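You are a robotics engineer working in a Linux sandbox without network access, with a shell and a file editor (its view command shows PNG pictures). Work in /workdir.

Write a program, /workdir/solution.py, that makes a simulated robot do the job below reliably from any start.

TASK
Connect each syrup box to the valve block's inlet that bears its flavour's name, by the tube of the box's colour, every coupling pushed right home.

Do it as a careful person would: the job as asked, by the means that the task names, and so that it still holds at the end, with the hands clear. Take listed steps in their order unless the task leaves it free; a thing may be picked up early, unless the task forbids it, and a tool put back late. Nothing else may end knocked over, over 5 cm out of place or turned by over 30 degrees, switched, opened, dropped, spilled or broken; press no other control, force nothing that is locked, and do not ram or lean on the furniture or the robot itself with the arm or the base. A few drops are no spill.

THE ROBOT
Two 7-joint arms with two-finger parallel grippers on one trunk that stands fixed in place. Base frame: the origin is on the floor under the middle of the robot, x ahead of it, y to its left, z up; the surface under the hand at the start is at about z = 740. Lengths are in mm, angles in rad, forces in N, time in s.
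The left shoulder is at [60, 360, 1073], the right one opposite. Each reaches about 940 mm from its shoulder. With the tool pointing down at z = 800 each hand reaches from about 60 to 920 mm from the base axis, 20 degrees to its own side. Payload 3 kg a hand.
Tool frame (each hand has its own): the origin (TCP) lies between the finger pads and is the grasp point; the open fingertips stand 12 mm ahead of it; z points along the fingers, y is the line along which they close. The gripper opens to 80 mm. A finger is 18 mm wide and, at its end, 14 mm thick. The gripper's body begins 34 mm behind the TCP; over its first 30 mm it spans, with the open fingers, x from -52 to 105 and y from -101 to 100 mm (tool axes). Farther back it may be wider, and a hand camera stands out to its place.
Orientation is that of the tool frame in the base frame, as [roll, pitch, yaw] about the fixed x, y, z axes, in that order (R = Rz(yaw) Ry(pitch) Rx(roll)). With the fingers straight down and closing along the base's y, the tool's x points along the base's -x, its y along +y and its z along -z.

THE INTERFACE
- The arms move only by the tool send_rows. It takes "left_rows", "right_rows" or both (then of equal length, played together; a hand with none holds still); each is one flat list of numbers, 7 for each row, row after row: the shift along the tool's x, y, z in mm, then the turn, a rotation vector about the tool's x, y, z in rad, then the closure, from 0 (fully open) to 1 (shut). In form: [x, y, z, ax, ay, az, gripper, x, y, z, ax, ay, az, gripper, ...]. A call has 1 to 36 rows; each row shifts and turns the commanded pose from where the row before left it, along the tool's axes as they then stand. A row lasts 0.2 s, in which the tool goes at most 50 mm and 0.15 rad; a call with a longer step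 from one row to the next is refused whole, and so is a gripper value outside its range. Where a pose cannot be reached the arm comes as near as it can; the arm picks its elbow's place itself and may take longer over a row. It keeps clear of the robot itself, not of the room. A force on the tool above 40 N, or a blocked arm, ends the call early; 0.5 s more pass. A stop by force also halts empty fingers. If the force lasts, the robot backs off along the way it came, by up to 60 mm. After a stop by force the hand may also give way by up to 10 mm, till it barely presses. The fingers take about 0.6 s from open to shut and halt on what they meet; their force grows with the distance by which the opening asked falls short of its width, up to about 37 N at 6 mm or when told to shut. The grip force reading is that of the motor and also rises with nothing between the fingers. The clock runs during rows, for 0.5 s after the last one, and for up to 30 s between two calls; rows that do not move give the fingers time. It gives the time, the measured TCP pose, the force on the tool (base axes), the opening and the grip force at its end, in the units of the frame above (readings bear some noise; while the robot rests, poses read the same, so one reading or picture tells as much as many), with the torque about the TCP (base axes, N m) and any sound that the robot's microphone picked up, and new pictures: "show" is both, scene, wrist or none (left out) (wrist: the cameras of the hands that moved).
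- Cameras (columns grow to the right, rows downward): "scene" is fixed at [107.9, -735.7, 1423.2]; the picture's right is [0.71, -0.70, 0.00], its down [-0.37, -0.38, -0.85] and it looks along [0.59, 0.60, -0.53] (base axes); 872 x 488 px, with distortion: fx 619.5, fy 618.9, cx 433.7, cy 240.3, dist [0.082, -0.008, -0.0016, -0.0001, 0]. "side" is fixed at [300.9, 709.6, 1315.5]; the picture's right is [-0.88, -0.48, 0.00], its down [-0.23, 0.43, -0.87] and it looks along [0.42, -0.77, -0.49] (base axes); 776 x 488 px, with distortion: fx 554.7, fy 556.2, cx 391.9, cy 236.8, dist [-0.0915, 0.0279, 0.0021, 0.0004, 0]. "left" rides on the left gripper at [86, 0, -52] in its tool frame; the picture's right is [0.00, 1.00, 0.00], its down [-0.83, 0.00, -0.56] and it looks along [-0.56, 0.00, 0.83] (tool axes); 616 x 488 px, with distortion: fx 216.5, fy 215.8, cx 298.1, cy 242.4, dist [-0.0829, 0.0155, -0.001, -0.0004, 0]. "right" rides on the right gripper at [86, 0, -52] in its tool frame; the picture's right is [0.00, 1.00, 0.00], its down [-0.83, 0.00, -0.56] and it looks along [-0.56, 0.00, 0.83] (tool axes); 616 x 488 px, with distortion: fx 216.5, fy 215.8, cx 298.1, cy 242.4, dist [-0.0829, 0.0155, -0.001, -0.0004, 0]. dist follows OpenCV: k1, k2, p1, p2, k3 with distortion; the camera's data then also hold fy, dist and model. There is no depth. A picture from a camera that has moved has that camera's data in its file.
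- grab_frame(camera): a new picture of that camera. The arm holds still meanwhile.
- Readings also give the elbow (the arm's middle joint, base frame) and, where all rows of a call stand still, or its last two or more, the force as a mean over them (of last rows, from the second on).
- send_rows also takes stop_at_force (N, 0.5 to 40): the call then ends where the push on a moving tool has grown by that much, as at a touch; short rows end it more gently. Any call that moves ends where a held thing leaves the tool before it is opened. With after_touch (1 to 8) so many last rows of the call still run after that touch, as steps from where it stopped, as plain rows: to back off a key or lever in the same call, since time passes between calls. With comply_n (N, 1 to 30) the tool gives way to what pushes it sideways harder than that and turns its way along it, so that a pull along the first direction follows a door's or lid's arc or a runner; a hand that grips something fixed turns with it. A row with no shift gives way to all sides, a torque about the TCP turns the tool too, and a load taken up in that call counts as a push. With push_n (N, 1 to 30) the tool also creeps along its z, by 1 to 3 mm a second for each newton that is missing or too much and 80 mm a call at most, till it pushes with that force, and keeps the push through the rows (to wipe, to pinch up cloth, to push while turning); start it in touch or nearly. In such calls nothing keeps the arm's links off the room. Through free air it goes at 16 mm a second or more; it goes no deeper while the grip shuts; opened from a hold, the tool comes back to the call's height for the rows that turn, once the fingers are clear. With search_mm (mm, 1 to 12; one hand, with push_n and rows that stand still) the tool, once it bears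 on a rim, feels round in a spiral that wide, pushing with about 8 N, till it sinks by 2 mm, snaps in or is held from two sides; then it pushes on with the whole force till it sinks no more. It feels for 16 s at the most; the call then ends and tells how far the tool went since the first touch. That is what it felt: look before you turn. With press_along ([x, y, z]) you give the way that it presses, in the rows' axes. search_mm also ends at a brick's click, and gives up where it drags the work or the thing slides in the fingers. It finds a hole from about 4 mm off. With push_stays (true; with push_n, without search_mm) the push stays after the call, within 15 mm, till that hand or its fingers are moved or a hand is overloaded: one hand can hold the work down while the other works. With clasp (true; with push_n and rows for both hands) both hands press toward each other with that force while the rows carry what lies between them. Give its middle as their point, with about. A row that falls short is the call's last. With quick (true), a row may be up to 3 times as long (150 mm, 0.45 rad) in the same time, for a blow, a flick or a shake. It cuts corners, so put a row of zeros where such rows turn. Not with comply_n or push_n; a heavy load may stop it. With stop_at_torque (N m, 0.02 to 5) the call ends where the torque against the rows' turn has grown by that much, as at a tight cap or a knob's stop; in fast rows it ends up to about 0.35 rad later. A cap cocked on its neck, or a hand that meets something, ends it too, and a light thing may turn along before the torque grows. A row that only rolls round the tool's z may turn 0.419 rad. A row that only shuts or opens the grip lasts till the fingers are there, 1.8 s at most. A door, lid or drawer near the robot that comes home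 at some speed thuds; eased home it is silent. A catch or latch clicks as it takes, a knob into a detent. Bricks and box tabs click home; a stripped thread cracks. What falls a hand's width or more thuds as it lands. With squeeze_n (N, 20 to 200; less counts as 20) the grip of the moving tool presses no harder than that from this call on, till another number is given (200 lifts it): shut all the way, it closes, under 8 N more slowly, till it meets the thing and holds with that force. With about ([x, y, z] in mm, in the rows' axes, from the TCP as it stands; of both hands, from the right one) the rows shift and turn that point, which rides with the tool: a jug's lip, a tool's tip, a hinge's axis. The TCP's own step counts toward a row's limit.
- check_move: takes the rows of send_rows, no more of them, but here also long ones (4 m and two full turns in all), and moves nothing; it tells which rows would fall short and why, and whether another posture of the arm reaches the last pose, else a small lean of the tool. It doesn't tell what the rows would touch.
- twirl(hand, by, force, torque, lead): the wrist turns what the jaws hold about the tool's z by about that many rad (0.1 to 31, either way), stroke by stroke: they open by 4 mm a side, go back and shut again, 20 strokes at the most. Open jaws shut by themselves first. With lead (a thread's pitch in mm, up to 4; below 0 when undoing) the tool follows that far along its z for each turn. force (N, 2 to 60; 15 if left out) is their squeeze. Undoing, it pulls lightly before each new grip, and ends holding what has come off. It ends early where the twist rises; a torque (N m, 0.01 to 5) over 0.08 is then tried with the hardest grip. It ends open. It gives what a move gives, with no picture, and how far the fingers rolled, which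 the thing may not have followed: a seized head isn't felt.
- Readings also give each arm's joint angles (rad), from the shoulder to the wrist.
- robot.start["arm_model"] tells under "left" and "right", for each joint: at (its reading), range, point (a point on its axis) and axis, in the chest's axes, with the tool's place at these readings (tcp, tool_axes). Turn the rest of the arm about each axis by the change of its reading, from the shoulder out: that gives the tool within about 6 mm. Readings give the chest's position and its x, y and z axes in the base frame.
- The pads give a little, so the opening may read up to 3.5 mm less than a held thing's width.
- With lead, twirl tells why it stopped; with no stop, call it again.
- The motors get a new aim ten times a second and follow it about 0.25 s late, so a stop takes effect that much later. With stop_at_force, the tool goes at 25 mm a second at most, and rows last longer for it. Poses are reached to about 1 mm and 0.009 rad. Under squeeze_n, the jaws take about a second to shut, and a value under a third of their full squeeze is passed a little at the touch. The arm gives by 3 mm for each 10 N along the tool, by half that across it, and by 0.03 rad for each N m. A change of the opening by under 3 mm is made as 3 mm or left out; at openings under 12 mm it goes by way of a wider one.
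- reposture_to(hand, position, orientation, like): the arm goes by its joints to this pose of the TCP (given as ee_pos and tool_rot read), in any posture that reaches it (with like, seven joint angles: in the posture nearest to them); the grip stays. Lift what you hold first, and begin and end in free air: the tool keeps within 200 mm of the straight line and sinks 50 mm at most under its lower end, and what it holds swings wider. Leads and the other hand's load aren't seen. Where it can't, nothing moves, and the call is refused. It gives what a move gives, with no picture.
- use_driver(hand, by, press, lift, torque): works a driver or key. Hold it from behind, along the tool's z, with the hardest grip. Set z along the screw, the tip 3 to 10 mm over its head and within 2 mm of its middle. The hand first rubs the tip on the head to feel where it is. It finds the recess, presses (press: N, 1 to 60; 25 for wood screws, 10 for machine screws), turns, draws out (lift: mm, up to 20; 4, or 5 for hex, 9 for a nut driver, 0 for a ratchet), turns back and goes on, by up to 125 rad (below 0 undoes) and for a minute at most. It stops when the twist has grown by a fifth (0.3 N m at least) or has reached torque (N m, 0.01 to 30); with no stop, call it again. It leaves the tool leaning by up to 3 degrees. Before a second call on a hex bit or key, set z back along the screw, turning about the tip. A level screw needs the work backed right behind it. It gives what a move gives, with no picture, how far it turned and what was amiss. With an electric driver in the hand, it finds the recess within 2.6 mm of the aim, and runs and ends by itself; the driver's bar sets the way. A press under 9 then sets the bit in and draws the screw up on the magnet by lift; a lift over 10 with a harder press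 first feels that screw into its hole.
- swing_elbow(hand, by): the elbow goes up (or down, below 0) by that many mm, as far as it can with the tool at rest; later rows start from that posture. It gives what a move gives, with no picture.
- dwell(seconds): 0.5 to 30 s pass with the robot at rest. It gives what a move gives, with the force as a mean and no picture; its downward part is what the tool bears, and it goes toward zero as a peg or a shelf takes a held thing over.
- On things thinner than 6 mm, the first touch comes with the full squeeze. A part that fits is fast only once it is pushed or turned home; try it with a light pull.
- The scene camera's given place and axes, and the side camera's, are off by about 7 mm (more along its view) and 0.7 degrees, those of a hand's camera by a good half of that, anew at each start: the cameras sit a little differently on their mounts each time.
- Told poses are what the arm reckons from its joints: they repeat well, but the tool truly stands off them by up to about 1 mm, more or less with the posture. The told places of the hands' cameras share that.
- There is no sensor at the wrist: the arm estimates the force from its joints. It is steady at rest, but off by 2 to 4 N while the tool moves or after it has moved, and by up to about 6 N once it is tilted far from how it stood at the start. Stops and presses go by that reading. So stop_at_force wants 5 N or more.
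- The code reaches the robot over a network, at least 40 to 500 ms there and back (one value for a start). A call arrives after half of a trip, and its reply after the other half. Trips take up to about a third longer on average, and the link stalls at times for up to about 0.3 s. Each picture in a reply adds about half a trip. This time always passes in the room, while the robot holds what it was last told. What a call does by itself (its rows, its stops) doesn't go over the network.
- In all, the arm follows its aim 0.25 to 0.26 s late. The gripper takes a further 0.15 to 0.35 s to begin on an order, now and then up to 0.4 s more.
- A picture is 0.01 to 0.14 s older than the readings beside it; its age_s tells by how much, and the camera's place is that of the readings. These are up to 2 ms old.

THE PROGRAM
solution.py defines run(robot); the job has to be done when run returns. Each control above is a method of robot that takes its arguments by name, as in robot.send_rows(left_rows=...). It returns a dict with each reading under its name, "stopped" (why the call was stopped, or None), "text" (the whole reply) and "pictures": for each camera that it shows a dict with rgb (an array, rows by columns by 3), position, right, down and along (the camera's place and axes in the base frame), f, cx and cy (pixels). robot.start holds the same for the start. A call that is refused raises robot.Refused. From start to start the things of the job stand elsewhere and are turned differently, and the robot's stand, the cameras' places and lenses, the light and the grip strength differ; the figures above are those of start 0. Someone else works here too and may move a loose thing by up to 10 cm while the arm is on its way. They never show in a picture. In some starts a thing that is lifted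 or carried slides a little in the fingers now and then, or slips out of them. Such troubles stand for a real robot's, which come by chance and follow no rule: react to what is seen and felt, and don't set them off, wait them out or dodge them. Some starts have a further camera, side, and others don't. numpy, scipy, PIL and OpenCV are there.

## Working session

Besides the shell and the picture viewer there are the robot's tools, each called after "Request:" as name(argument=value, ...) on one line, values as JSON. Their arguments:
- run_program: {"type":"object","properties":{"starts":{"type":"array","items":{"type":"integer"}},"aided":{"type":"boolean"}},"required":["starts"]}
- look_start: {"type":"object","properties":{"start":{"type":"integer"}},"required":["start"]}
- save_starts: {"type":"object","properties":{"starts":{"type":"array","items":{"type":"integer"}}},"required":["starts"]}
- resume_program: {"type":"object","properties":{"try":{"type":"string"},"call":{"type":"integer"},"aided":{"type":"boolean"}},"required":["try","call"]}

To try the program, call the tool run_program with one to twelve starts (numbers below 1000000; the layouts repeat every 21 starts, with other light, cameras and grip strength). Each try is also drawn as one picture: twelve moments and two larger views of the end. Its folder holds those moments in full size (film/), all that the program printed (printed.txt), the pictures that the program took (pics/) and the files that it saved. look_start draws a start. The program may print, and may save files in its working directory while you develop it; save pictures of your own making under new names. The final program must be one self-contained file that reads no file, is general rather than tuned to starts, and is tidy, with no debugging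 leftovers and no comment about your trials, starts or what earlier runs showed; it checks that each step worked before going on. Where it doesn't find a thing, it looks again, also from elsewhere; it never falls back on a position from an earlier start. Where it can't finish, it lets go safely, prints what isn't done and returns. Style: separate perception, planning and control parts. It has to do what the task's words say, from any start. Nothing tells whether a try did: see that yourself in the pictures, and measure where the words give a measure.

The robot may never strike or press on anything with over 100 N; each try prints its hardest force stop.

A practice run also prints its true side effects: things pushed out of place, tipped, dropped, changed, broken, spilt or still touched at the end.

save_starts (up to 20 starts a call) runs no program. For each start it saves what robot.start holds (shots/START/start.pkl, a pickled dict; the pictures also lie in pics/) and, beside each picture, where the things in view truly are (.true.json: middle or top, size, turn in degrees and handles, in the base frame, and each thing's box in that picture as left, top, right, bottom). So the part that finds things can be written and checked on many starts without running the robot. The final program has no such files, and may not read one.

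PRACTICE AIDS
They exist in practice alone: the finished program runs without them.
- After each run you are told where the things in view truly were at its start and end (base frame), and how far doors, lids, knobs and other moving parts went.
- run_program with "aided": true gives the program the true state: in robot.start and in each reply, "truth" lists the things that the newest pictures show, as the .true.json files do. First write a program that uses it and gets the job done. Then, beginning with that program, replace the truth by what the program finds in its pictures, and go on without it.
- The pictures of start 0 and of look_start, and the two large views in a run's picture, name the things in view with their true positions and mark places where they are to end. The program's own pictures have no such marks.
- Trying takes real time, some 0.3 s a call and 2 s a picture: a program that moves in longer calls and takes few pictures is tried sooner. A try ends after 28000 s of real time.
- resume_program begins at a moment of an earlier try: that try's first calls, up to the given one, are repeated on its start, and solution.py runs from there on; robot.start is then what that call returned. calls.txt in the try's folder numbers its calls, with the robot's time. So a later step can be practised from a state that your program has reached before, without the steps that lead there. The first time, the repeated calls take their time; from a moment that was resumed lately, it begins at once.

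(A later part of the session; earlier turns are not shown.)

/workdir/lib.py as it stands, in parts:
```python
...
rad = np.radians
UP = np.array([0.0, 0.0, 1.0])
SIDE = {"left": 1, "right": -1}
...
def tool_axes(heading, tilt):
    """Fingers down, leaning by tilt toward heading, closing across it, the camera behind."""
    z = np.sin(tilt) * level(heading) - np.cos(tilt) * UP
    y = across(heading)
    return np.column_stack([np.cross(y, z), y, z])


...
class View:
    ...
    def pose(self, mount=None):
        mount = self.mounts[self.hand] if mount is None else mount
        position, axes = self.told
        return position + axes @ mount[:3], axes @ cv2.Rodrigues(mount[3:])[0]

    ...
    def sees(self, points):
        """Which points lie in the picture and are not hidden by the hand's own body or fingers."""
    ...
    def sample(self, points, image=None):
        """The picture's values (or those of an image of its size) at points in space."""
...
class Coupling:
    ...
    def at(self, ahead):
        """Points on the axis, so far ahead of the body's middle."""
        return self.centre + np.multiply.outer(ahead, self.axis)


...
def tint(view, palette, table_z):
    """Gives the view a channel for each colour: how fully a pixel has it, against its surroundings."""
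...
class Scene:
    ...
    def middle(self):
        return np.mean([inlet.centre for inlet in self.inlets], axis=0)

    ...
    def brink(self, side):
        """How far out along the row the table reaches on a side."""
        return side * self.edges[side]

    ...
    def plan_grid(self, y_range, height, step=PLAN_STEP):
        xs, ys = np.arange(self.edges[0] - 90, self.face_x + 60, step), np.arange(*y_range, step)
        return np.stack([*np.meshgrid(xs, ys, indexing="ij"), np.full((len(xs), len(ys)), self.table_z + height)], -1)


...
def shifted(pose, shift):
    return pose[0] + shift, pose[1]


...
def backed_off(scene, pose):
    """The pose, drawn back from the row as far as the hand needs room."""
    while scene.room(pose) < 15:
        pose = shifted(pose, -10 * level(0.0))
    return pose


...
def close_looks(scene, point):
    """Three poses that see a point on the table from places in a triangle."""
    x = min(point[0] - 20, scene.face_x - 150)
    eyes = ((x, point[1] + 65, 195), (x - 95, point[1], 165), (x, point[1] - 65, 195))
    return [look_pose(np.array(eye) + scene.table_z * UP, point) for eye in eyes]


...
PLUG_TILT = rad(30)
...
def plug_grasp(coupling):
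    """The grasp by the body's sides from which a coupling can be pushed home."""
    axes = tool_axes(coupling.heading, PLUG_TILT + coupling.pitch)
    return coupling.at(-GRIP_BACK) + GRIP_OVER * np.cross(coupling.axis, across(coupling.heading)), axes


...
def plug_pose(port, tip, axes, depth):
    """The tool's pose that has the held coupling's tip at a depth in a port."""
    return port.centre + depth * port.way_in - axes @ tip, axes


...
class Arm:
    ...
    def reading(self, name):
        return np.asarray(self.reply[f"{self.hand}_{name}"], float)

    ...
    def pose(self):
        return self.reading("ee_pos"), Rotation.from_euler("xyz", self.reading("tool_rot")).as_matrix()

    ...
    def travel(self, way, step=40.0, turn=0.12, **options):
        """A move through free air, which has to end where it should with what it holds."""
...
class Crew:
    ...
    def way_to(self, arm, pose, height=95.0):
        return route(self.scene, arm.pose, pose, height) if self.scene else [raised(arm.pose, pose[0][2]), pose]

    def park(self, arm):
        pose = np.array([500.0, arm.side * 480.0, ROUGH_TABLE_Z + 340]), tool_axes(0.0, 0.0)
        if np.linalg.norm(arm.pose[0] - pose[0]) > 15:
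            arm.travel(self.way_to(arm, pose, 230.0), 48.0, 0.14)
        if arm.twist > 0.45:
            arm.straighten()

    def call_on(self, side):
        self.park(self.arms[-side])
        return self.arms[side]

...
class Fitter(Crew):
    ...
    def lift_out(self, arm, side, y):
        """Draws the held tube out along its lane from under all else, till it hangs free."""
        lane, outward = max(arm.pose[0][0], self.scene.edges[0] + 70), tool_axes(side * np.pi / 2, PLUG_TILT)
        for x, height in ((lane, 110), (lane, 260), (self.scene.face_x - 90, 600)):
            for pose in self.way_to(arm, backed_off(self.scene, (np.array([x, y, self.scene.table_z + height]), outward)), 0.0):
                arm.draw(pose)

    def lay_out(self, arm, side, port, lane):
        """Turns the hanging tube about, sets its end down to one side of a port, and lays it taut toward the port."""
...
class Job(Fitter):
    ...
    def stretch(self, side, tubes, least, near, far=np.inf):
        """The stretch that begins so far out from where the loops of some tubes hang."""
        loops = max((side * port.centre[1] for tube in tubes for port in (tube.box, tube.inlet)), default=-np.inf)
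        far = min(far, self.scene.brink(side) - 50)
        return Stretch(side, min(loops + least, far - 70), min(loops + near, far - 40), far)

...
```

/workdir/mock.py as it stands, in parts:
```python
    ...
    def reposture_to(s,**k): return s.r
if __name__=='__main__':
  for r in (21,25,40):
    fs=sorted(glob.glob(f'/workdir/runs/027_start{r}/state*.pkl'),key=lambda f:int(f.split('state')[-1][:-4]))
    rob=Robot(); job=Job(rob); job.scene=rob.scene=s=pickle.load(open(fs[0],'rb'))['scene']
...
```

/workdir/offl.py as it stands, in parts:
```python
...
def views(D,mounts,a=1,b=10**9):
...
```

View /workdir/view/b.jpg

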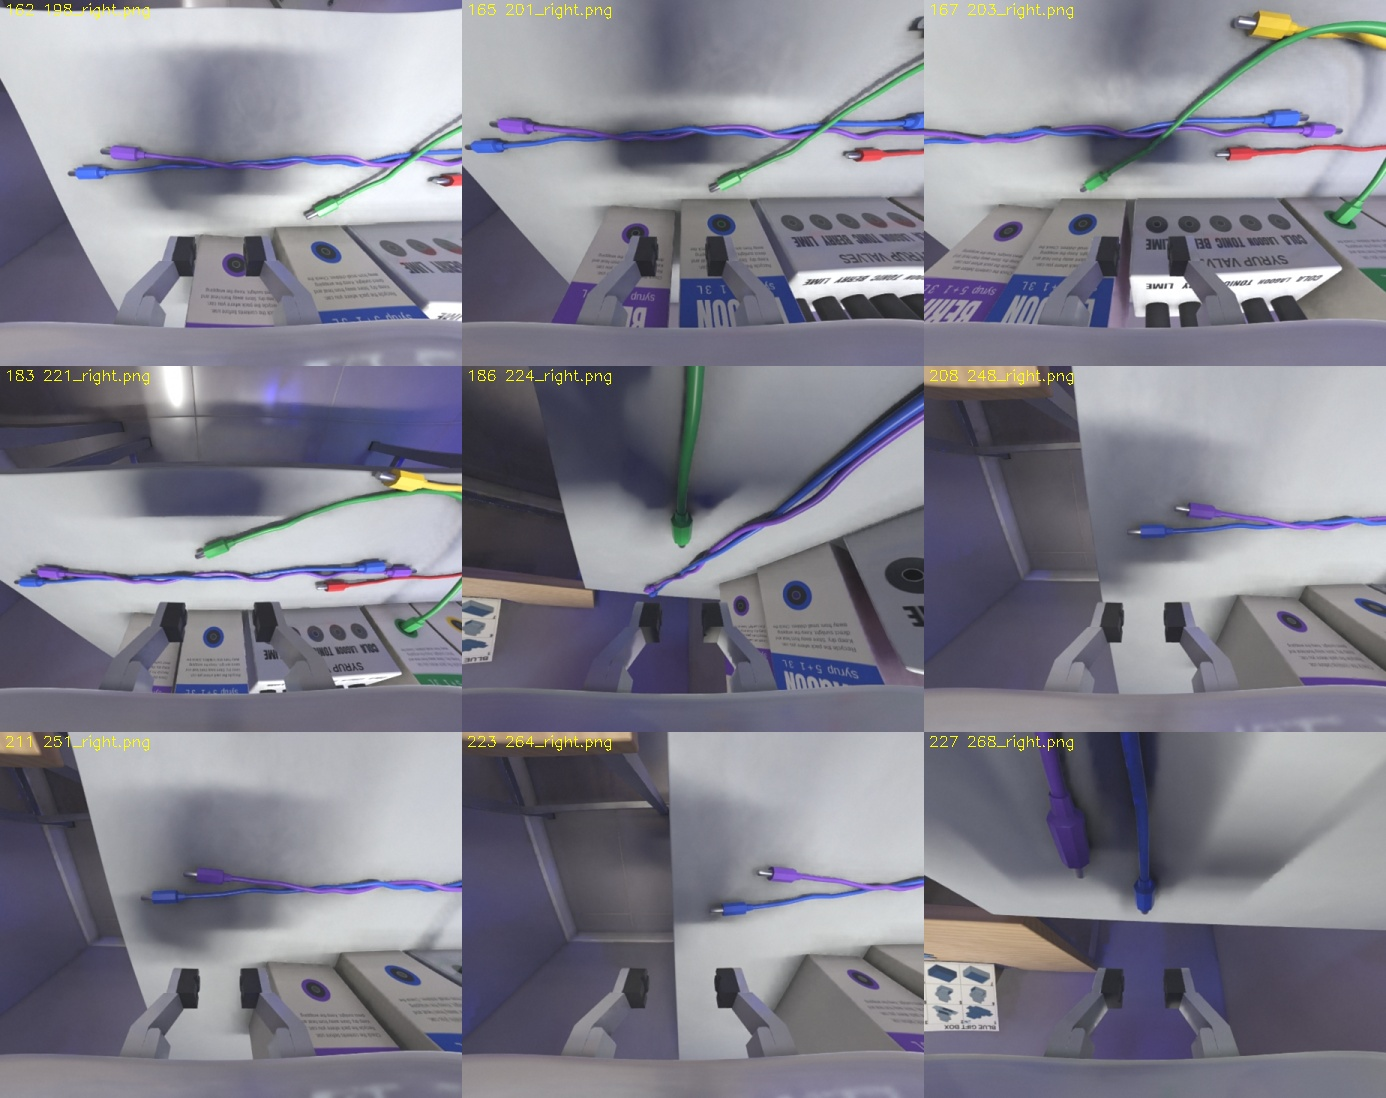

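View /workdir/view/a.jpg

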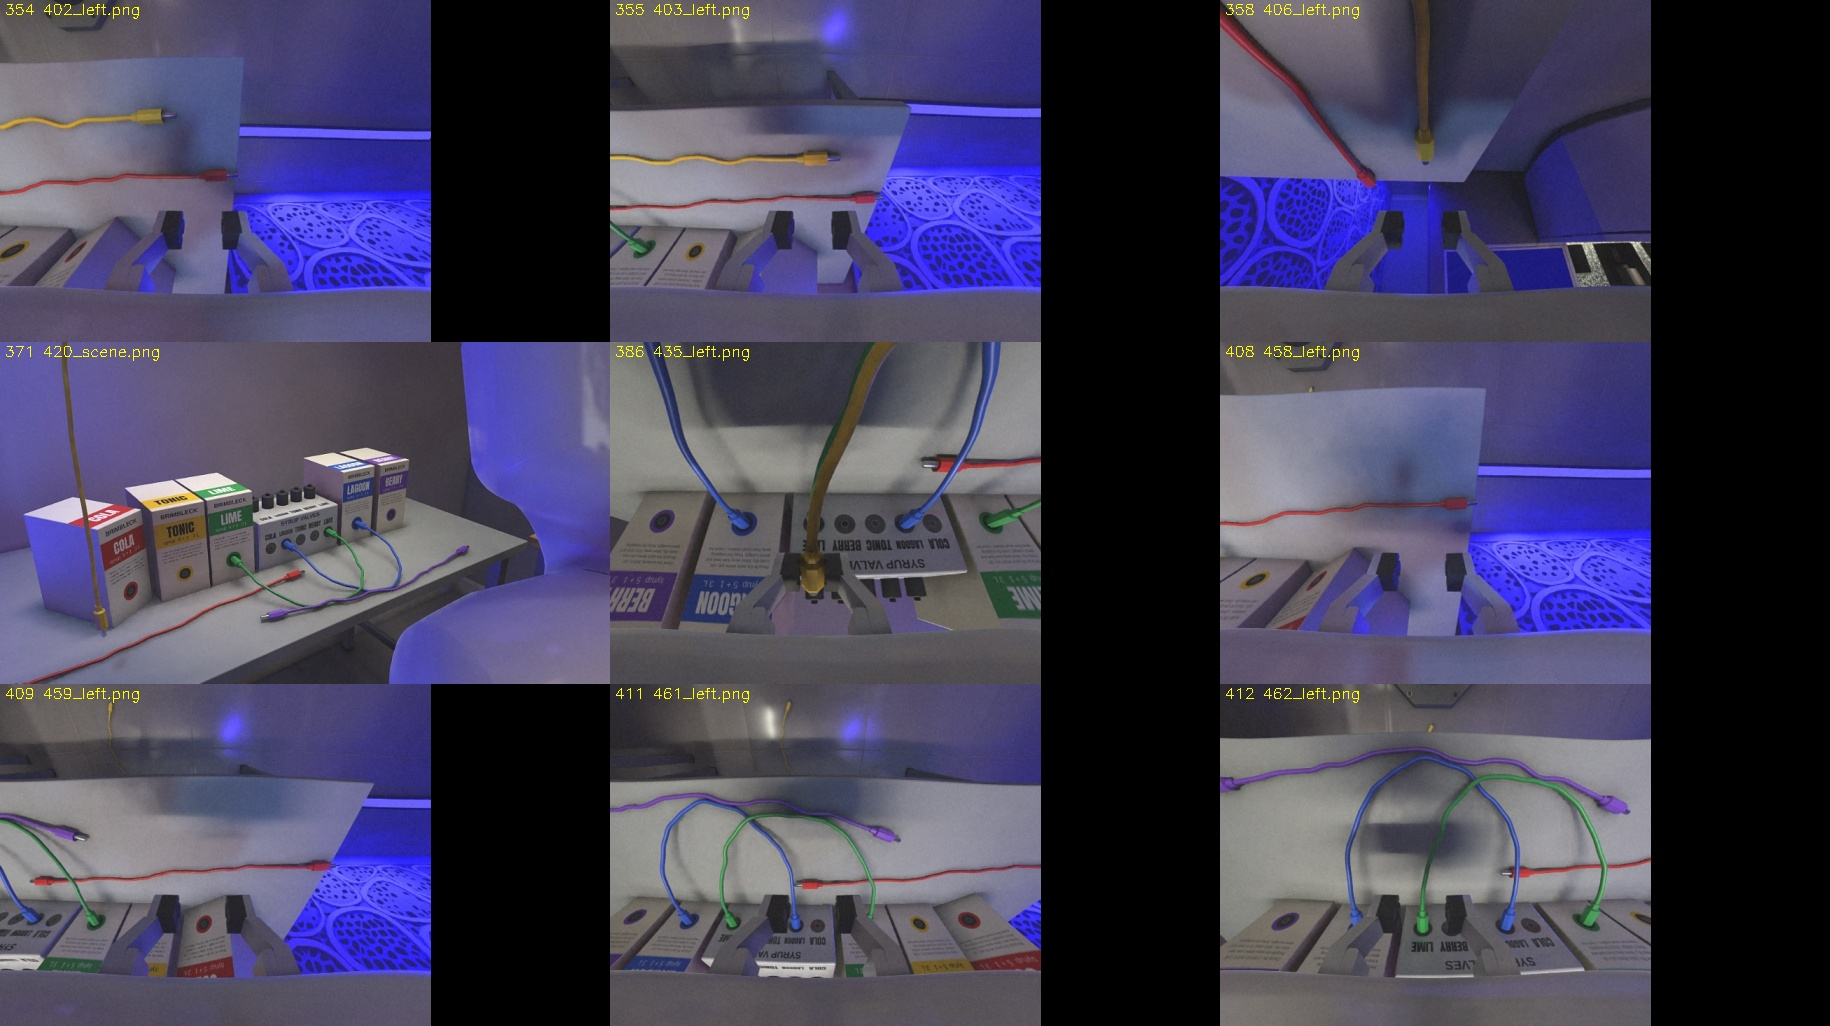

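```bash
cd /workdir; cat src/b_view.py src/e_tubes.py; cat offl.py; cat pic.py
```

```text
# ---------------------------------------------------------------------------------------------
# Perception: cameras
# ---------------------------------------------------------------------------------------------

class View:
    """A hand camera's picture. Its told pose is corrected by the mount error of that camera."""

    def __init__(self, picture, hand, mounts, opening=0.0):
        self.hand, self.mounts, self.opening = hand, mounts, opening
        self.rgb = np.asarray(picture["rgb"], np.float32)
        u, _, vt = np.linalg.svd(np.column_stack([picture[k] for k in ("right", "down", "along")]))
        self.told = np.asarray(picture["position"], float), u @ vt
        self.focal = np.array([picture["f"], picture.get("fy", picture["f"])], float)
        self.centre = np.array([picture["cx"], picture["cy"]], float)
        self.dist = np.asarray(picture.get("dist", np.zeros(5)), float)

    def pose(self, mount=None):
        mount = self.mounts[self.hand] if mount is None else mount
        position, axes = self.told
        return position + axes @ mount[:3], axes @ cv2.Rodrigues(mount[3:])[0]

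    def _normalised(self, points, mount=None):
        position, axes = self.pose(mount)
        local = (np.asarray(points, float) - position) @ axes
        depth = np.maximum(local[..., 2], 1e-3)
        return np.clip(local[..., 0] / depth, -3, 3), np.clip(local[..., 1] / depth, -3, 3)

    def project(self, points, mount=None):
        x, y = self._normalised(points, mount)
        k1, k2, p1, p2, k3 = self.dist
        r = x * x + y * y
        gain = 1 + r * (k1 + r * (k2 + r * k3))
        bent = np.stack([x * gain + 2 * p1 * x * y + p2 * (r + 2 * x * x),
                         y * gain + p1 * (r + 2 * y * y) + 2 * p2 * x * y], -1)
        return bent * self.focal + self.centre

    def sees(self, points):
        """Which points lie in the picture and are not hidden by the hand's own body or fingers."""
        x, y = self._normalised(points)
        u, v = np.moveaxis(self.project(points), -1, 0)
        height, width = self.rgb.shape[:2]
        inside = (u > 1) & (u < width - 2) & (v > 1) & (v < height - 2) & (x * x + y * y < 4.5)
        aside = np.abs(x) - self.opening / 200 * (1 + 0.8 * np.maximum(y - 0.3, 0))
        finger = (y > 0.24) & (aside > -0.07) & (aside < 0.17 + 0.62 * np.maximum(y - 0.36, 0))
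        return inside & (y < 0.72) & ~finger

    def sample(self, points, image=None):
        """The picture's values (or those of an image of its size) at points in space."""
        image = self.rgb if image is None else image
        uv = self.project(points).astype(np.float32)
        flat = uv.reshape(-1, 2)
        padded = np.resize(flat, (-(-len(flat) // 1024), 1024, 2))
        values = cv2.remap(image, padded, None, cv2.INTER_LINEAR, borderMode=cv2.BORDER_REPLICATE)
        return values.reshape((-1,) + image.shape[2:])[:len(flat)].reshape(uv.shape[:-1] + image.shape[2:])

    def distance(self, point):
        return float(np.linalg.norm(self.pose()[0] - point))


def grey(rgb):
    return np.log(rgb.mean(-1) + 8.0)


def face_grid(origin, heading, rightward, upward):
    """Points on an upright face that is looked at along heading, as rows from the top down."""
    return (origin - np.asarray(rightward)[None, :, None] * across(heading)
            + np.asarray(upward)[::-1, None, None] * UP)


# ---------------------------------------------------------------------------------------------
# Perception: tubes and couplings
# ---------------------------------------------------------------------------------------------

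PLAN_STEP = 1.5


@dataclass(eq=False)
class Coupling:
    colour: int                 # the index of the box whose colour it has
    centre: np.ndarray          # the middle of its body
    heading: float              # the way its nose points
    pitch: float = 0.0
    misfit: float = 0.0

    @property
    def axis(self):
        return np.cos(self.pitch) * level(self.heading) + np.sin(self.pitch) * UP

    def at(self, ahead):
        """Points on the axis, so far ahead of the body's middle."""
        return self.centre + np.multiply.outer(ahead, self.axis)


def median_colour(colour, window):
    real, imaginary = (cv2.medianBlur(np.clip(part * 100 + 128.5, 0, 255).astype(np.uint8), int(window) | 1)
                       for part in (colour.real, colour.imag))
    return real / 100 - 1.28 + 1j * (imaginary / 100 - 1.28)


def tint(view, palette, table_z):
    """Gives the view a channel for each colour: how fully a pixel has it, against its surroundings."""
    colour = chroma(cv2.GaussianBlur(view.rgb, (0, 0), 0.7))
    scale = view.focal[0] / max(view.pose()[0][2] - table_z, 110.0)
    ground = median_colour(colour, 120 * scale)
    ground = median_colour(np.where(np.abs(colour - ground) > 0.3, ground, colour), 45 * scale)
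    share = (colour - ground)[..., None] / palette
    off_hue = np.abs(np.angle(share))
    own = (off_hue == off_hue.min(-1, keepdims=True)) & (off_hue < 0.7)
    view.tints = []
    for amount in np.moveaxis((share.real * own).astype(np.float32), -1, 0):
        peak = np.maximum(cv2.dilate(amount, np.ones((7, 7))), 0.75)
        filled = cv2.morphologyEx(amount, cv2.MORPH_CLOSE, cv2.getStructuringElement(cv2.MORPH_ELLIPSE, (7, 7)))
        view.tints.append(np.clip((filled / peak - 0.22) / 0.52, 0, 1))
    return view


def occupied(views, points, colours, strict):
    """Which points hold a tube of one of the colours, by all views that see them.

    Unless strict, a view that shows another tube there counts as blocked, not as a denial.
    """
    seen = np.array([view.sees(points) for view in views])
    tints = np.array([[view.sample(points, channel) > 0.4 for channel in view.tints] for view in views])
    shown = tints[:, colours] & seen[:, None]
    denied = ~(tints[:, colours] if strict else tints.any(1, keepdims=True)) & seen[:, None]
    return (shown.any(0) & ~denied.any(0)).any(0) & (seen.sum(0) > 1)


def tube_spots(views, colour, grid):
    """Short pieces of a tube that lie low over a level grid of points, each with its middle and heading."""
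    points = grid[:, :, None] + np.arange(-12.0, 33.0, 3.0)[:, None] * UP
    seen = np.array([view.sees(points) for view in views])
    shown = np.array([view.sample(points, view.tints[colour]) for view in views])
    weight = np.where(seen, shown, 1.0).min(0) ** 2 * (seen.sum(0) > 2)
    points, weight = points[weight > 0.2], weight[weight > 0.2]
    spots = []
    for seed in points[np.argsort(-weight)][::5]:
        if all(np.linalg.norm((seed - spot.centre)[:2]) > 12 for spot in spots):
            near = weight * (np.linalg.norm((points - seed)[:, :2], axis=1) < 13)
            middle = near @ points / near.sum()
            spread, axes = np.linalg.eigh((near * (points - middle)[:, :2].T) @ (points - middle)[:, :2] / near.sum())
            middle[2] = max(middle[2], grid[0, 0, 2])
            spots.append(Coupling(colour, middle, heading_of(axes[:, 1]), misfit=float(spread[0] / (spread[1] + 1e-9) + (near.sum() < 40))))
    return [spot for spot in spots if spot.misfit < 0.2 and spot.centre[2] < grid[0, 0, 2] + 21]


def coupling_answer(plan, heading):
    """How much each place of a colour's plan view looks like a coupling with that heading."""
    x, y = np.meshgrid(*[np.arange(-39.0, 40.0, PLAN_STEP)] * 2, indexing="ij")
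    ahead, left = x * np.cos(heading) + y * np.sin(heading), y * np.cos(heading) - x * np.sin(heading)

    def mean(back, front, low, high):
        zone = (ahead > back) & (ahead < front) & (left > low) & (left < high)
        return cv2.filter2D(plan, -1, (zone / zone.sum()).astype(np.float32), borderType=cv2.BORDER_CONSTANT)

    body = np.minimum(mean(-13, 13, 4.0, 7.5), mean(-13, 13, -7.5, -4.0))
    flanks = mean(-22, 22, 12, 16) + mean(-22, 22, -16, -12)
    return 0.85 * body + 0.15 * mean(-38, -17, -2.5, 2.5) - 0.4 * flanks - 0.35 * mean(22, 38, -4, 4)


def spot_couplings(views, colour, grid, clear):
    """Rough couplings of a colour on a level grid of points, the likeliest first."""
    seen = np.array([view.sees(grid) for view in views])
    values = np.array([view.sample(grid, view.tints[colour]) for view in views])
    plan = ((values * seen).sum(0) / np.maximum(seen.sum(0), 2) * clear).astype(np.float32)
    headings = rad(np.arange(-180, 180, 15))
    answers = np.array([coupling_answer(plan, heading) for heading in headings])
    best = answers.max(0)
    peaks = np.argwhere((best == ndimage.maximum_filter(best, 25)) & (best > 0.45))
    peaks = sorted(peaks, key=lambda peak: -best[tuple(peak)])[:4]
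    return [Coupling(colour, grid[i, j], headings[answers[:, i, j].argmax()]) for i, j in peaks]


COLOURED_PARTS = ((-BODY / 2, BODY / 2, BODY_RADIUS), (-BODY / 2 - RELIEF, 0.0, RELIEF_RADIUS),
                  (-BODY / 2 - RELIEF - 25, 0.0, TUBE_RADIUS))


def outline_distance(view, coupling, pixels, parts=COLOURED_PARTS):
    """How far pixels lie outside round parts (back, front, radius) of a coupling in a view."""
    axis, side = coupling.axis, across(coupling.heading)
    angles = np.arange(16) * np.pi / 8
    spokes = np.cos(angles)[:, None] * side + np.sin(angles)[:, None] * np.cross(axis, side)
    ends = view.project(coupling.at(np.array([-10.0, 10.0])))
    turns = heading_of(ends[1] - ends[0]) + angles
    normals = np.array([np.cos(turns), np.sin(turns)])
    along, nearest = pixels @ normals, np.inf
    for back, front, radius in parts:
        rims = coupling.at(np.array([back, front]))[:, None] + radius * spokes
        nearest = np.minimum(nearest, (along - (view.project(rims).reshape(-1, 2) @ normals).max(0)).max(1))
    return nearest


def coupling_patch(view, coupling):
    """The pixels round a coupling that nothing else covers, and how fully they have its colour."""
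    scale = view.focal[0] / ((coupling.centre - view.pose()[0]) @ view.pose()[1][:, 2])
    middle, reach, stride = view.project(coupling.at(-4.0)), int(45 * scale), max(int(scale / 1.2), 1)
    height, width = view.rgb.shape[:2]
    u, v = np.meshgrid(*[np.arange(max(int(m) - reach, 0), min(int(m) + reach, size), stride)
                         for m, size in zip(middle, (width, height))])
    pixels = np.column_stack([u.ravel(), v.ravel()])
    pixels = pixels[outline_distance(view, coupling, pixels, COLOURED_PARTS[:2]) < 3 + 3 * scale]
    if (view.pose()[0] - coupling.at(BODY / 2)) @ coupling.axis > 0.25 * view.distance(coupling.centre):
        front = ((BODY / 2, BODY / 2 + NOSE, BODY_RADIUS + 1),)
        pixels = pixels[outline_distance(view, coupling, pixels, front) > -1.5 * scale]
    tints = np.array([channel[pixels[:, 1], pixels[:, 0]] for channel in view.tints])
    free = np.delete(tints, coupling.colour, 0).max(0) < 0.3
    return pixels[free].astype(float), tints[coupling.colour][free]


def fit_coupling(views, guess):
    """The pose in which a coupling's outline fits all views; None if there is none."""
    coupling = guess
    for _ in range(3):
        corners = coupling.at(np.array([-26.0, 0.0, 20.0]))[:, None] + np.outer([-10, 10], across(coupling.heading))
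        patches = [(view, *coupling_patch(view, coupling)) for view in views if view.sees(corners).all()]
        patches = [patch for patch in patches if len(patch[1]) > 100]
        if len(patches) < 2:
            return None

        def misses(x):
            trial = Coupling(guess.colour, x[:3], x[3], x[4])
            parts = [0.5 - 0.5 * np.tanh((outline_distance(view, trial, pixels) - x[5]) / 1.3) - values
                     for view, pixels, values in patches]
            return np.concatenate(parts + [[x[4] / 0.1, x[5] / 1.0]])

        start = np.array([*coupling.centre, coupling.heading, coupling.pitch, 0.0])
        fit = least_squares(misses, start, x_scale=[1, 1, 1, 0.05, 0.05, 0.5], max_nfev=12, xtol=1e-5, ftol=1e-4)
        moved = np.linalg.norm(fit.x[:3] - coupling.centre)
        coupling = Coupling(guess.colour, fit.x[:3], wrap(fit.x[3]), fit.x[4], float(np.sqrt(np.mean(fit.fun ** 2))))
        if moved < 1.0:
            break
    return coupling
from lib import *
import json,glob,os,pickle
np.set_printoptions(precision=1,suppress=True,linewidth=200)
def views(D,mounts,a=1,b=10**9):
    out=[]
    for f in sorted(glob.glob(D+'/pics/*.png'),key=lambda f:int(os.path.basename(f).split('_')[0])):
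        n,h=os.path.basename(f)[:-4].split('_')[:2]
        if h in SIDE and a<=int(n)<=b:
            d=json.load(open(f[:-4]+'.json')); d['rgb']=cv2.imread(f)[:,:,::-1]
            v=View(d,h,mounts); v.n=int(n); out.append(v)
    return out
# pic.py RUN call_from call_to [n] [scale]: pictures taken between those calls
import glob,os,sys,json,re
from sheet import sheet
D='runs/'+sys.argv[1]; a,b=int(sys.argv[2]),int(sys.argv[3]); n=int(sys.argv[4]) if len(sys.argv)>4 else 6; sc=float(sys.argv[5]) if len(sys.argv)>5 else 0.7
num=lambda f:int(os.path.basename(f).split('_')[0])
fs=sorted(glob.glob(D+'/pics/*.png'),key=num)
idx={}
if os.path.exists(D+'/shots.txt'):
    cs=[int(l) for l in open(D+'/shots.txt')]
    own=[f for f in fs if num(f)>0][-len(cs):]
    idx={f:c for f,c in zip(own,cs)}
else: idx={f:num(f) for f in fs}
sel=[f for f in fs if a<=idx.get(f,-1)<=b]
print([idx[f] for f in sel])
if len(sel)>n: sel=[sel[round(i*(len(sel)-1)/(n-1))] for i in range(n)]
sheet(sel,'view/a.jpg',3,sc,[f'{idx[f]} '+os.path.basename(f) for f in sel])
```

```bash
cd /workdir; cat > t_plan.py <<'E'
from offl import *
import sys
def load(run,a,b):
    D='runs/'+run
    f=sorted(glob.glob(D+'/state*.pkl'),key=lambda f:int(f.split('state')[-1][:-4]))[0]
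    st=pickle.load(open(f,'rb')); s=st['scene']
    vs=views(D,st['mounts'])
    num=lambda f:int(os.path.basename(f).split('_')[0])
    fs=sorted(glob.glob(D+'/pics/*.png'),key=num)
    if os.path.exists(D+'/shots.txt'):
        cs=[int(l) for l in open(D+'/shots.txt')]
        own=[num(f) for f in fs if num(f)>0][-len(cs):]; idx=dict(zip(own,cs))
        vs=[v for v in vs if a<=idx.get(v.n,-1)<=b]
    else: vs=[v for v in vs if v.n>0][:20]
    for v in vs: v.opening=0; tint(v,s.palette,s.table_z)
    return s,vs
def mosaic(s,vs,h=6.0,step=1.0):
    g=s.plan_grid(s.edges[:0:-1],h,step)[70:-50]
    d=np.array([np.where(v.sees(g),np.linalg.norm(g-v.pose()[0],axis=-1)**2/np.maximum(v.pose()[0][2]-g[...,2],1),1e9) for v in vs])
    k=d.argmin(0); im=np.zeros(g.shape[:2]+(3,),np.float32)
    for i,v in enumerate(vs): im[k==i]=v.sample(g)[k==i]
    return g,im
if __name__=='__main__':
    out=[]
    for run,a,b in (('030_start5',1,24),('030_start12',1,24),('030_start12',150,160),('030_start52',1,24),('030_start52',68,81)):
        s,vs=load(run,a,b); g,im=mosaic(s,vs); im=im[::-1,::-1,::-1].astype(np.uint8)
        im=cv2.resize(im,(1500,300)); cv2.putText(im,f'{run} {a} {len(vs)}',(5,20),0,0.6,(0,255,255),1); out.append(im)
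    cv2.imwrite('view/a.jpg',np.vstack(out))
E
python3 t_plan.py
```

```text
(no output)
```

View /workdir/view/a.jpg

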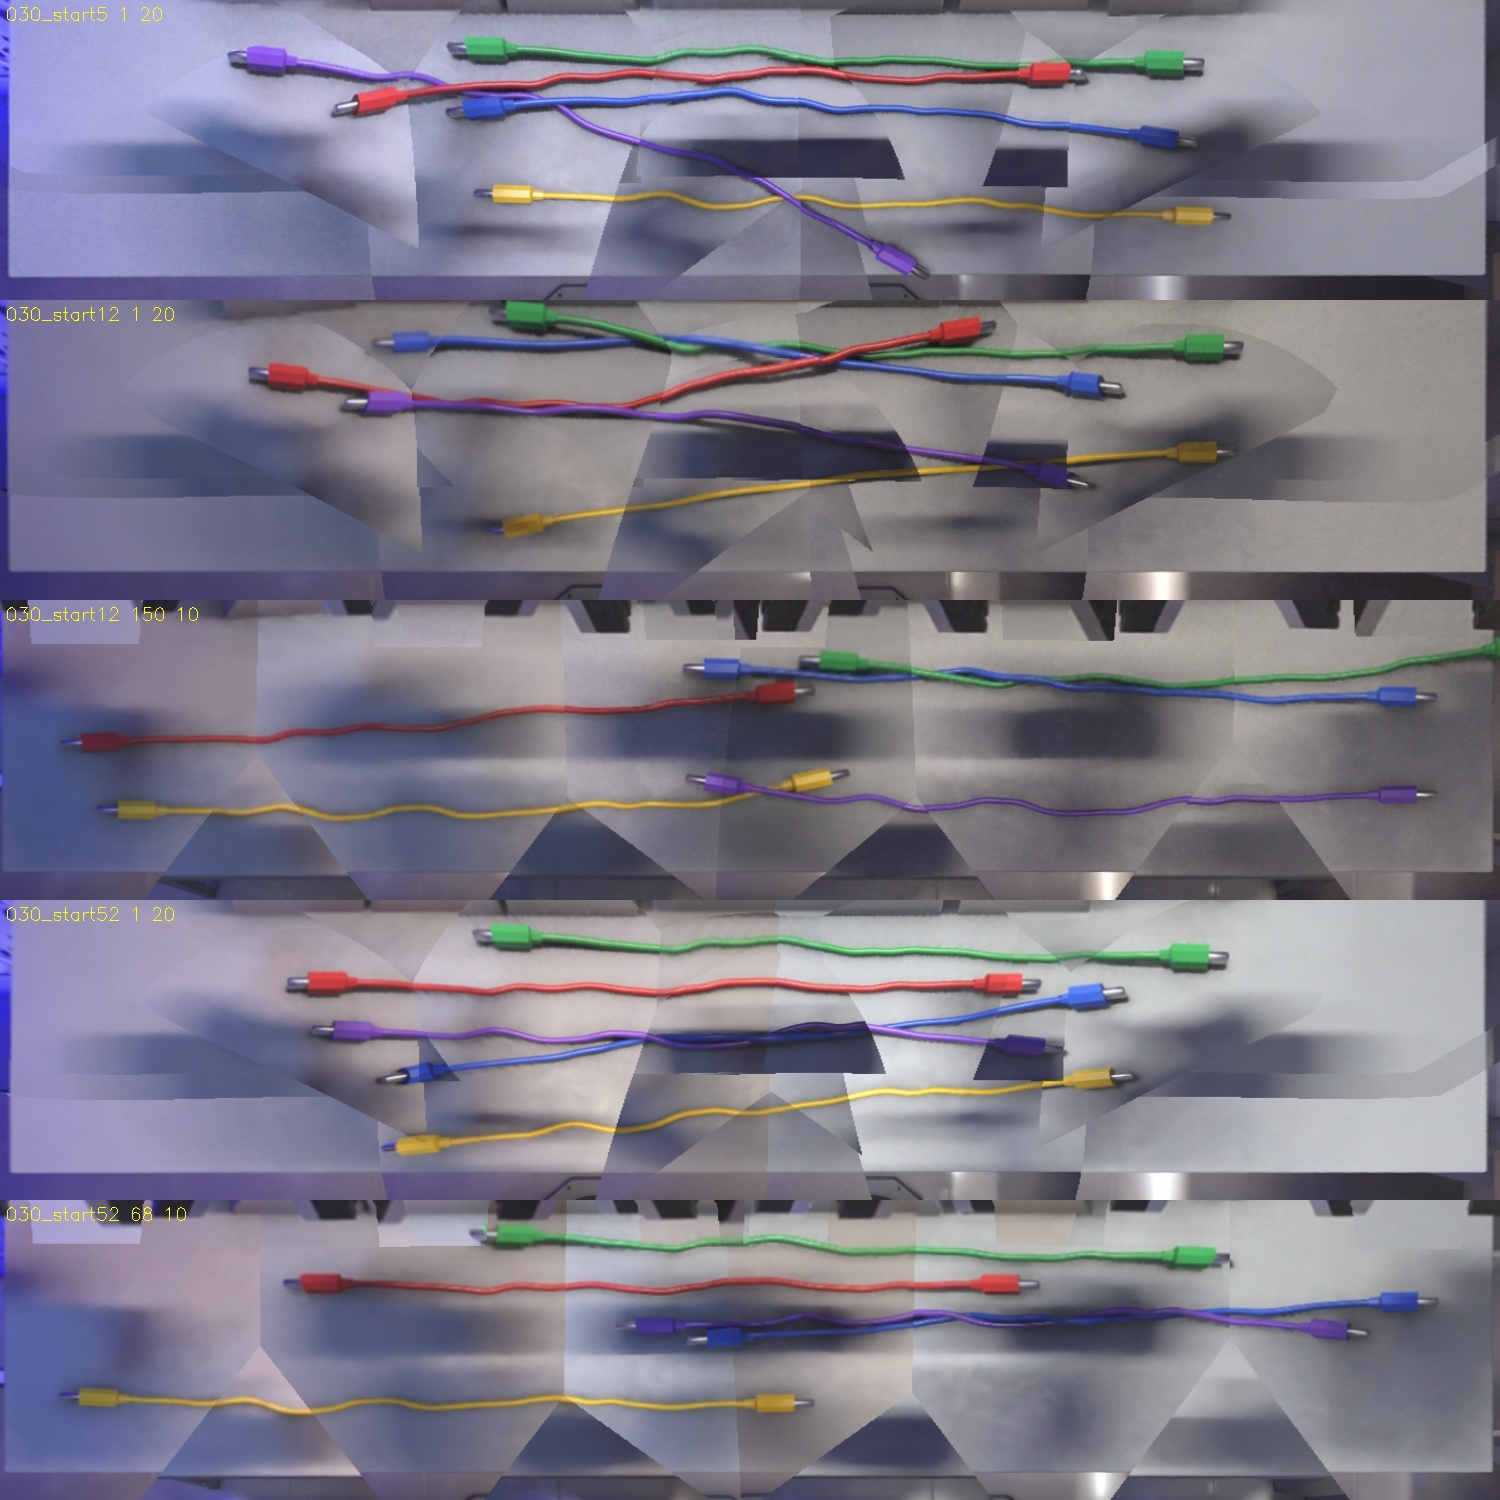

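```bash
cd /workdir; python3 - <<'E'
import glob,os,collections
d=collections.defaultdict(list)
for D in sorted(glob.glob('runs/*')):
    st=glob.glob(D+'/state*.pkl')
    if st and min(int(f.split('state')[-1][:-4]) for f in st)<70 and len(glob.glob(D+'/pics/*.png'))>20:
        d[int(D.split('start')[1])%21].append(os.path.basename(D))
for k in range(21): print(k,d[k])
E
du -sh runs; df -h . | tail -1; nproc
```

```text
0 ['012_start0', '014_start0', '020_start0', '027_start21', '030_start63']
1 ['027_start22']
2 []
3 []
4 ['020_start4', '027_start25', '030_start67']
5 ['030_start5']
6 ['030_start6']
7 ['012_start28', '027_start49', '030_start70']
8 []
9 ['030_start9']
10 ['027_start31', '030_start52']
11 []
12 ['030_start12']
13 ['027_start34', '030_start55']
14 []
15 []
16 ['012_start16', '020_start16', '027_start37', '030_start58']
17 ['030_start17']
18 ['020_start18']
19 ['027_start40', '030_start61']
20 []
2.7G	runs
/dev/vda        252G  4.1G   78G   6% /
2
```

```bash
cd /workdir; cat > kin.py <<'E'
from mock import *
class Kin:
    def __init__(s,start,hand):
        m=start['arm_model'][hand]; s.at=np.array(m['at']); s.p=np.array(m['point'])+start['chest position']; s.a=np.array(m['axis']); s.a/=np.linalg.norm(s.a,axis=1)[:,None]
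        s.tcp=np.array(m['tcp'])+start['chest position']; s.R=np.array(m['tool_axes']).T; s.range=np.array(m['range'])
    def fk(s,q):
        R=np.eye(3); t=np.zeros(3); P=[];A=[]
        for i in range(7):
            p=R@s.p[i]+t; a=R@s.a[i]; P.append(p);A.append(a)
            r=Rotation.from_rotvec(a*(q[i]-s.at[i])).as_matrix(); R=r@R; t=r@(t-p)+p
        x=R@s.tcp+t; P=np.array(P);A=np.array(A)
        return x,R@s.R,np.vstack([np.cross(A,x-P).T/1000,A.T]),P[3]
    def step(s,q,pose,k=0.0,rest=None):
        for it in range(6):
            x,R,J,_=s.fk(q); e=np.r_[(pose[0]-x)/1000,Rotation.from_matrix(pose[1]@R.T).as_rotvec()]
            Ji=J.T@np.linalg.inv(J@J.T+1e-5*np.eye(6)); dq=Ji@e
            if k and it==0: dq+=k*(np.eye(7)-Ji@J)@(rest-q)
            q=np.clip(q+dq,s.range[:,0]+.035,s.range[:,1]-.035)
        return q
class KRobot(Robot):
    k=0.0
    def __init__(s,n=9):
        super().__init__(); s.start=pickle.load(open(f'shots/{n}/start.pkl','rb')); s.r.update({k:v for k,v in s.start.items() if k!='pictures'}); s.kin={h:Kin(s.start,h) for h in SIDE}; s.qs=[]
    def send_rows(s,show=None,about=None,**kw):
        s.r=dict(s.r)
        for h in SIDE:
            if h+'_rows' in kw:
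                p=np.array(s.r[h+'_ee_pos'],float); R=Rotation.from_euler('xyz',s.r[h+'_tool_rot']).as_matrix(); q=np.array(s.r[h+'_joint angles'])
                for row in np.array(kw[h+'_rows']).reshape(-1,7):
                    for _ in range(2):
                        p=p+R@row[:3]/2; R=R@Rotation.from_rotvec(row[3:6]/2).as_matrix()
                        q=s.kin[h].step(q,(p,R),s.k,np.array(s.start[h+'_joint angles']))
                    s.qs.append(q)
                x,R,_,el=s.kin[h].fk(q)
                s.r[h+'_ee_pos']=x; s.r[h+'_tool_rot']=Rotation.from_matrix(R).as_euler('xyz'); s.r[h+'_joint angles']=q; s.r[h+'_elbow']=el; s.r[h+'_gripper_width']=15
        return s.r
if __name__=='__main__':
  np.set_printoptions(precision=2)
  for k in (0,0.003,0.01):
    rob=KRobot(9); rob.k=k; job=Job(rob); job.scene=pickle.load(open('runs/030_start9/state340.pkl','rb'))['scene']
    t=job.scene.tubes[1]; arm=job.call_on(1)
    def J(s): print(k,s,arm.pose[0].round(),arm.reading('joint angles'),arm.reading('elbow').round())
    job.park(arm); J('park'); c=t.outer_end
    for p in close_looks(job.scene,c.centre): arm.travel(job.way_to(arm,p),45,0.14)
    J('looked'); arm.travel(job.way_to(arm,shifted(plug_grasp(c),40*UP))); J('grasp')
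    lane,y,_=arm.pose[0]; job.lift_out(arm,1,max(y,job.stretch(1,job.scene.looped,100,200).near)); J('lifted')
    try: job.lay_out(arm,1,t.inlet,lane)
    except Mishap as m: print(m)
    J('laid')
E
python3 kin.py
```

```text
0 park [ 500.  480. 1080.] [-0.04 -0.29 -0.21  2.35 -0.07  1.07 -0.21] [  47.  377. 1399.]
0 looked [656. 435. 868.] [ 0.04  0.51 -0.17  1.88  0.08  0.93 -0.17] [ 287.  365. 1308.]
0 grasp [599. 485. 797.] [ 0.7   0.72 -0.8   2.23 -0.08  0.37  1.66] [ 291.  242. 1272.]
0 lifted [ 684.  485. 1341.] [ 0.66  0.52 -1.12  1.02 -0.03  1.69  1.21] [ 254.  303. 1330.]
0 laid [629. -33. 876.] [ 2.83 -0.93 -2.2   1.84 -0.46  0.49 -0.86] [ 348.  384. 1224.]
0.003 park [ 500.  480. 1080.] [-0.04 -0.29 -0.21  2.35 -0.07  1.07 -0.21] [  47.  377. 1399.]
0.003 looked [656. 435. 868.] [ 0.03  0.51 -0.17  1.88  0.08  0.93 -0.17] [ 286.  366. 1308.]
0.003 grasp [599. 485. 797.] [ 0.69  0.72 -0.79  2.23 -0.1   0.37  1.68] [ 291.  246. 1274.]
0.003 lifted [ 684.  485. 1341.] [ 0.6   0.47 -0.99  1.01 -0.11  1.69  1.25] [ 251.  312. 1334.]
0.003 laid [624. -41. 876.] [ 0.81  0.62 -0.28  1.78  1.02  0.71 -1.76] [ 248.  196. 1284.]
0.01 park [ 500.  480. 1080.] [-0.04 -0.29 -0.21  2.35 -0.07  1.07 -0.21] [  47.  377. 1399.]
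0.01 looked [656. 435. 868.] [ 0.02  0.51 -0.15  1.88  0.07  0.93 -0.16] [ 286.  368. 1308.]
0.01 grasp [599. 485. 797.] [ 0.66  0.7  -0.77  2.23 -0.16  0.38  1.72] [ 291.  252. 1277.]
0.01 lifted [ 684.  485. 1341.] [ 0.42  0.39 -0.67  1.01 -0.28  1.71  1.33] [ 246.  332. 1340.]
0.01 laid [624. -41. 876.] [ 0.36  0.61  0.23  1.82  0.65  0.54 -1.57] [ 284.  255. 1287.]
```

```bash
cd /workdir; cat > t_turn.py <<'E'
from kin import *
import itertools
np.set_printoptions(precision=2)
lib.print=lambda *a,**k:None
scenes={}
for r in ('030_start5','030_start17','030_start67','030_start63','030_start6','030_start58','030_start55','030_start70','027_start22'):
    f=sorted(glob.glob(f'runs/{r}/state*.pkl'),key=lambda f:int(f.split('state')[-1][:-4]))[0]
    s=pickle.load(open(f,'rb'))['scene']; scenes.setdefault(int(round(s.middle[1]/50)*50),s)
print(sorted(scenes))
def trial(s,k,lane,mid,tilt,q3):
    rob=KRobot(9); job=Job(rob); job.scene=s; t=s.tubes[k]; side=t.side; arm=job.call_on(side); job.park(arm)
    h=arm.hand; q=np.array(arm.reading('joint angles')); q[0]+=q[2]-q3; q[2]=q3
    for _ in range(3): q=rob.kin[h].step(q,arm.pose)
    rob.r[h+'_joint angles']=q
    c=Coupling(k,np.array([lane,side*(s.brink(side)-80),748.]),side*np.pi/2)
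    try:
        for p in close_looks(s,c.centre): arm.travel(job.way_to(arm,p),45,0.14)
        arm.travel(job.way_to(arm,plug_grasp(c))); arm.tip=(c.at(31)-plug_grasp(c)[0])@plug_grasp(c)[1]
        job.lift_out(arm,side,side*side*arm.pose[0][1]); n=len(rob.qs)
        port=t.inlet
        foot = side * min(side * port.centre[1] + 480, s.brink(side) - 70)
        lane, inward = np.clip(lane, s.face_x - 150, s.face_x - 125), tool_axes(-side * np.pi / 2, PLUG_TILT)
        arc = [backed_off(s, (np.array([lane, foot - side * short, s.table_z + height]), inward)) for short, height in ((100, 600), (150, 470), (330, 370), (450, 220), (470, 135))]
        arm.travel([(arc[0][0] + [mid, 0, 0], tool_axes(0.0, rad(tilt))), arc[0]], 15.0, 0.06)
        arm.travel(arc[1:],16.0); Q=np.array(rob.qs[n:])
        ax=tool_axes(port.heading,PLUG_TILT)
        arm.travel([plug_pose(port,arm.tip,ax,-50),plug_pose(port,arm.tip,ax,26)],15,0.06)
        err=np.linalg.norm(arm.pose[0]-plug_pose(port,arm.tip,ax,26)[0])
    except Mishap as m: return None
    Q2=np.array(rob.qs[n:]); rg=rob.kin[h].range
    return Q[:,1].min(), np.minimum(Q2-rg[:,0],rg[:,1]-Q2).min(), Q[:,3].min(), abs(rob.qs[-1][2]), err
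if __name__=='__main__':
  for mid,tilt in ((60,30),(60,15),(110,30),(110,20),(30,5)):
    res=[trial(s,k,lane,mid,tilt,q3) for b,s in scenes.items() for k in (0,1,3,4) for lane,q3 in ((610,-0.3),(700,0.3))]
    ok=np.array([r for r in res if r]); print(mid,tilt,'fail',len(res)-len(ok),'minq2',ok[:,0].min().round(2),'margin',ok[:,1].min().round(2),'q4',ok[:,2].min().round(2),'q3',ok[:,3].max().round(2),'err',(ok[:,4]>1).sum())
E
time python3 t_turn.py
```

```text
[-100, -50, 0, 50]
60 30 fail 5 minq2 -1.69 margin 0.03 q4 0.14 q3 2.09 err 1
60 15 fail 1 minq2 0.06 margin 0.26 q4 0.47 q3 0.96 err 0
110 30 fail 2 minq2 0.06 margin 0.26 q4 0.68 q3 0.96 err 0
110 20 fail 2 minq2 0.06 margin 0.28 q4 0.69 q3 0.92 err 0
30 5 fail 1 minq2 -0.65 margin 0.04 q4 0.14 q3 2.4 err 1
real	2m17.636s
user	2m8.426s
sys	0m0.715s
```

```bash
cd /workdir; python3 - <<'E'
import json,glob
for s in range(20):
    b=None
    for f in glob.glob(f'/workdir/shots/{s}/pics/*.true.json'):
        t=json.load(open(f)); t=t if isinstance(t,list) else t['things']
        for x in t:
            if 'valve block' in x['name']: b=x['centre'][1]
    print(s,b,end='; ')
E
cat > t_turn2.py <<'E'
from t_turn import *
for b,s in sorted(scenes.items()):
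  for k in (0,1,3,4):
    print(b,k,[None if r is None else np.round(r,2).tolist() for r in (trial(s,k,lane,85,20,q3) for lane,q3 in ((610,-0.3),(700,0.3)))])
E
python3 t_turn2.py
```

```text
0 None; 1 None; 2 None; 3 None; 4 None; 5 None; 6 None; 7 None; 8 None; 9 None; 10 None; 11 None; 12 None; 13 None; 14 None; 15 None; 16 None; 17 None; 18 None; 19 None; [-100, -50, 0, 50]
-100 0 [[0.08, 0.42, 0.88, 0.86, 0.85], [0.14, 0.51, 0.86, 0.71, 0.5]]
-100 1 [[0.08, 0.26, 0.88, 0.95, 0.85], [0.15, 0.36, 0.86, 0.74, 0.5]]
-100 3 [[0.09, 0.54, 0.85, 0.79, 0.85], [0.15, 0.6, 0.82, 0.66, 0.5]]
-100 4 [[0.1, 0.65, 0.81, 0.67, 0.9], [-1.69, 0.03, 0.14, 1.41, 0.57]]
-50 0 [[0.08, 0.5, 0.89, 0.81, 0.85], [0.15, 0.59, 0.87, 0.67, 0.5]]
-50 1 [[0.08, 0.36, 0.89, 0.91, 0.85], [0.14, 0.46, 0.87, 0.72, 0.5]]
-50 3 [[0.08, 0.45, 0.89, 0.85, 0.85], [0.15, 0.55, 0.87, 0.69, 0.5]]
-50 4 [[0.09, 0.59, 0.89, 0.75, 0.9], [0.15, 0.58, 0.8, 0.62, 0.58]]
0 0 [[0.09, 0.58, 0.89, 0.75, 0.88], [0.15, 0.58, 0.68, 0.63, 0.52]]
0 1 [[0.08, 0.44, 0.89, 0.86, 0.88], [0.14, 0.53, 0.87, 0.7, 0.52]]
0 3 [[0.08, 0.37, 0.9, 0.9, 0.88], [0.14, 0.47, 0.88, 0.72, 0.52]]
0 4 [[0.08, 0.51, 0.9, 0.81, 0.93], [0.14, 0.6, 0.88, 0.66, 0.6]]
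50 0 [[0.09, 0.62, 0.73, 0.68, 0.92], None]
50 1 [[0.07, 0.52, 0.87, 0.8, 0.91], [0.14, 0.6, 0.85, 0.66, 0.56]]
50 3 [[0.06, 0.28, 0.9, 0.95, 0.92], [0.13, 0.37, 0.88, 0.76, 0.56]]
50 4 [[0.06, 0.43, 0.9, 0.86, 0.97], [0.13, 0.52, 0.88, 0.72, 0.65]]
```

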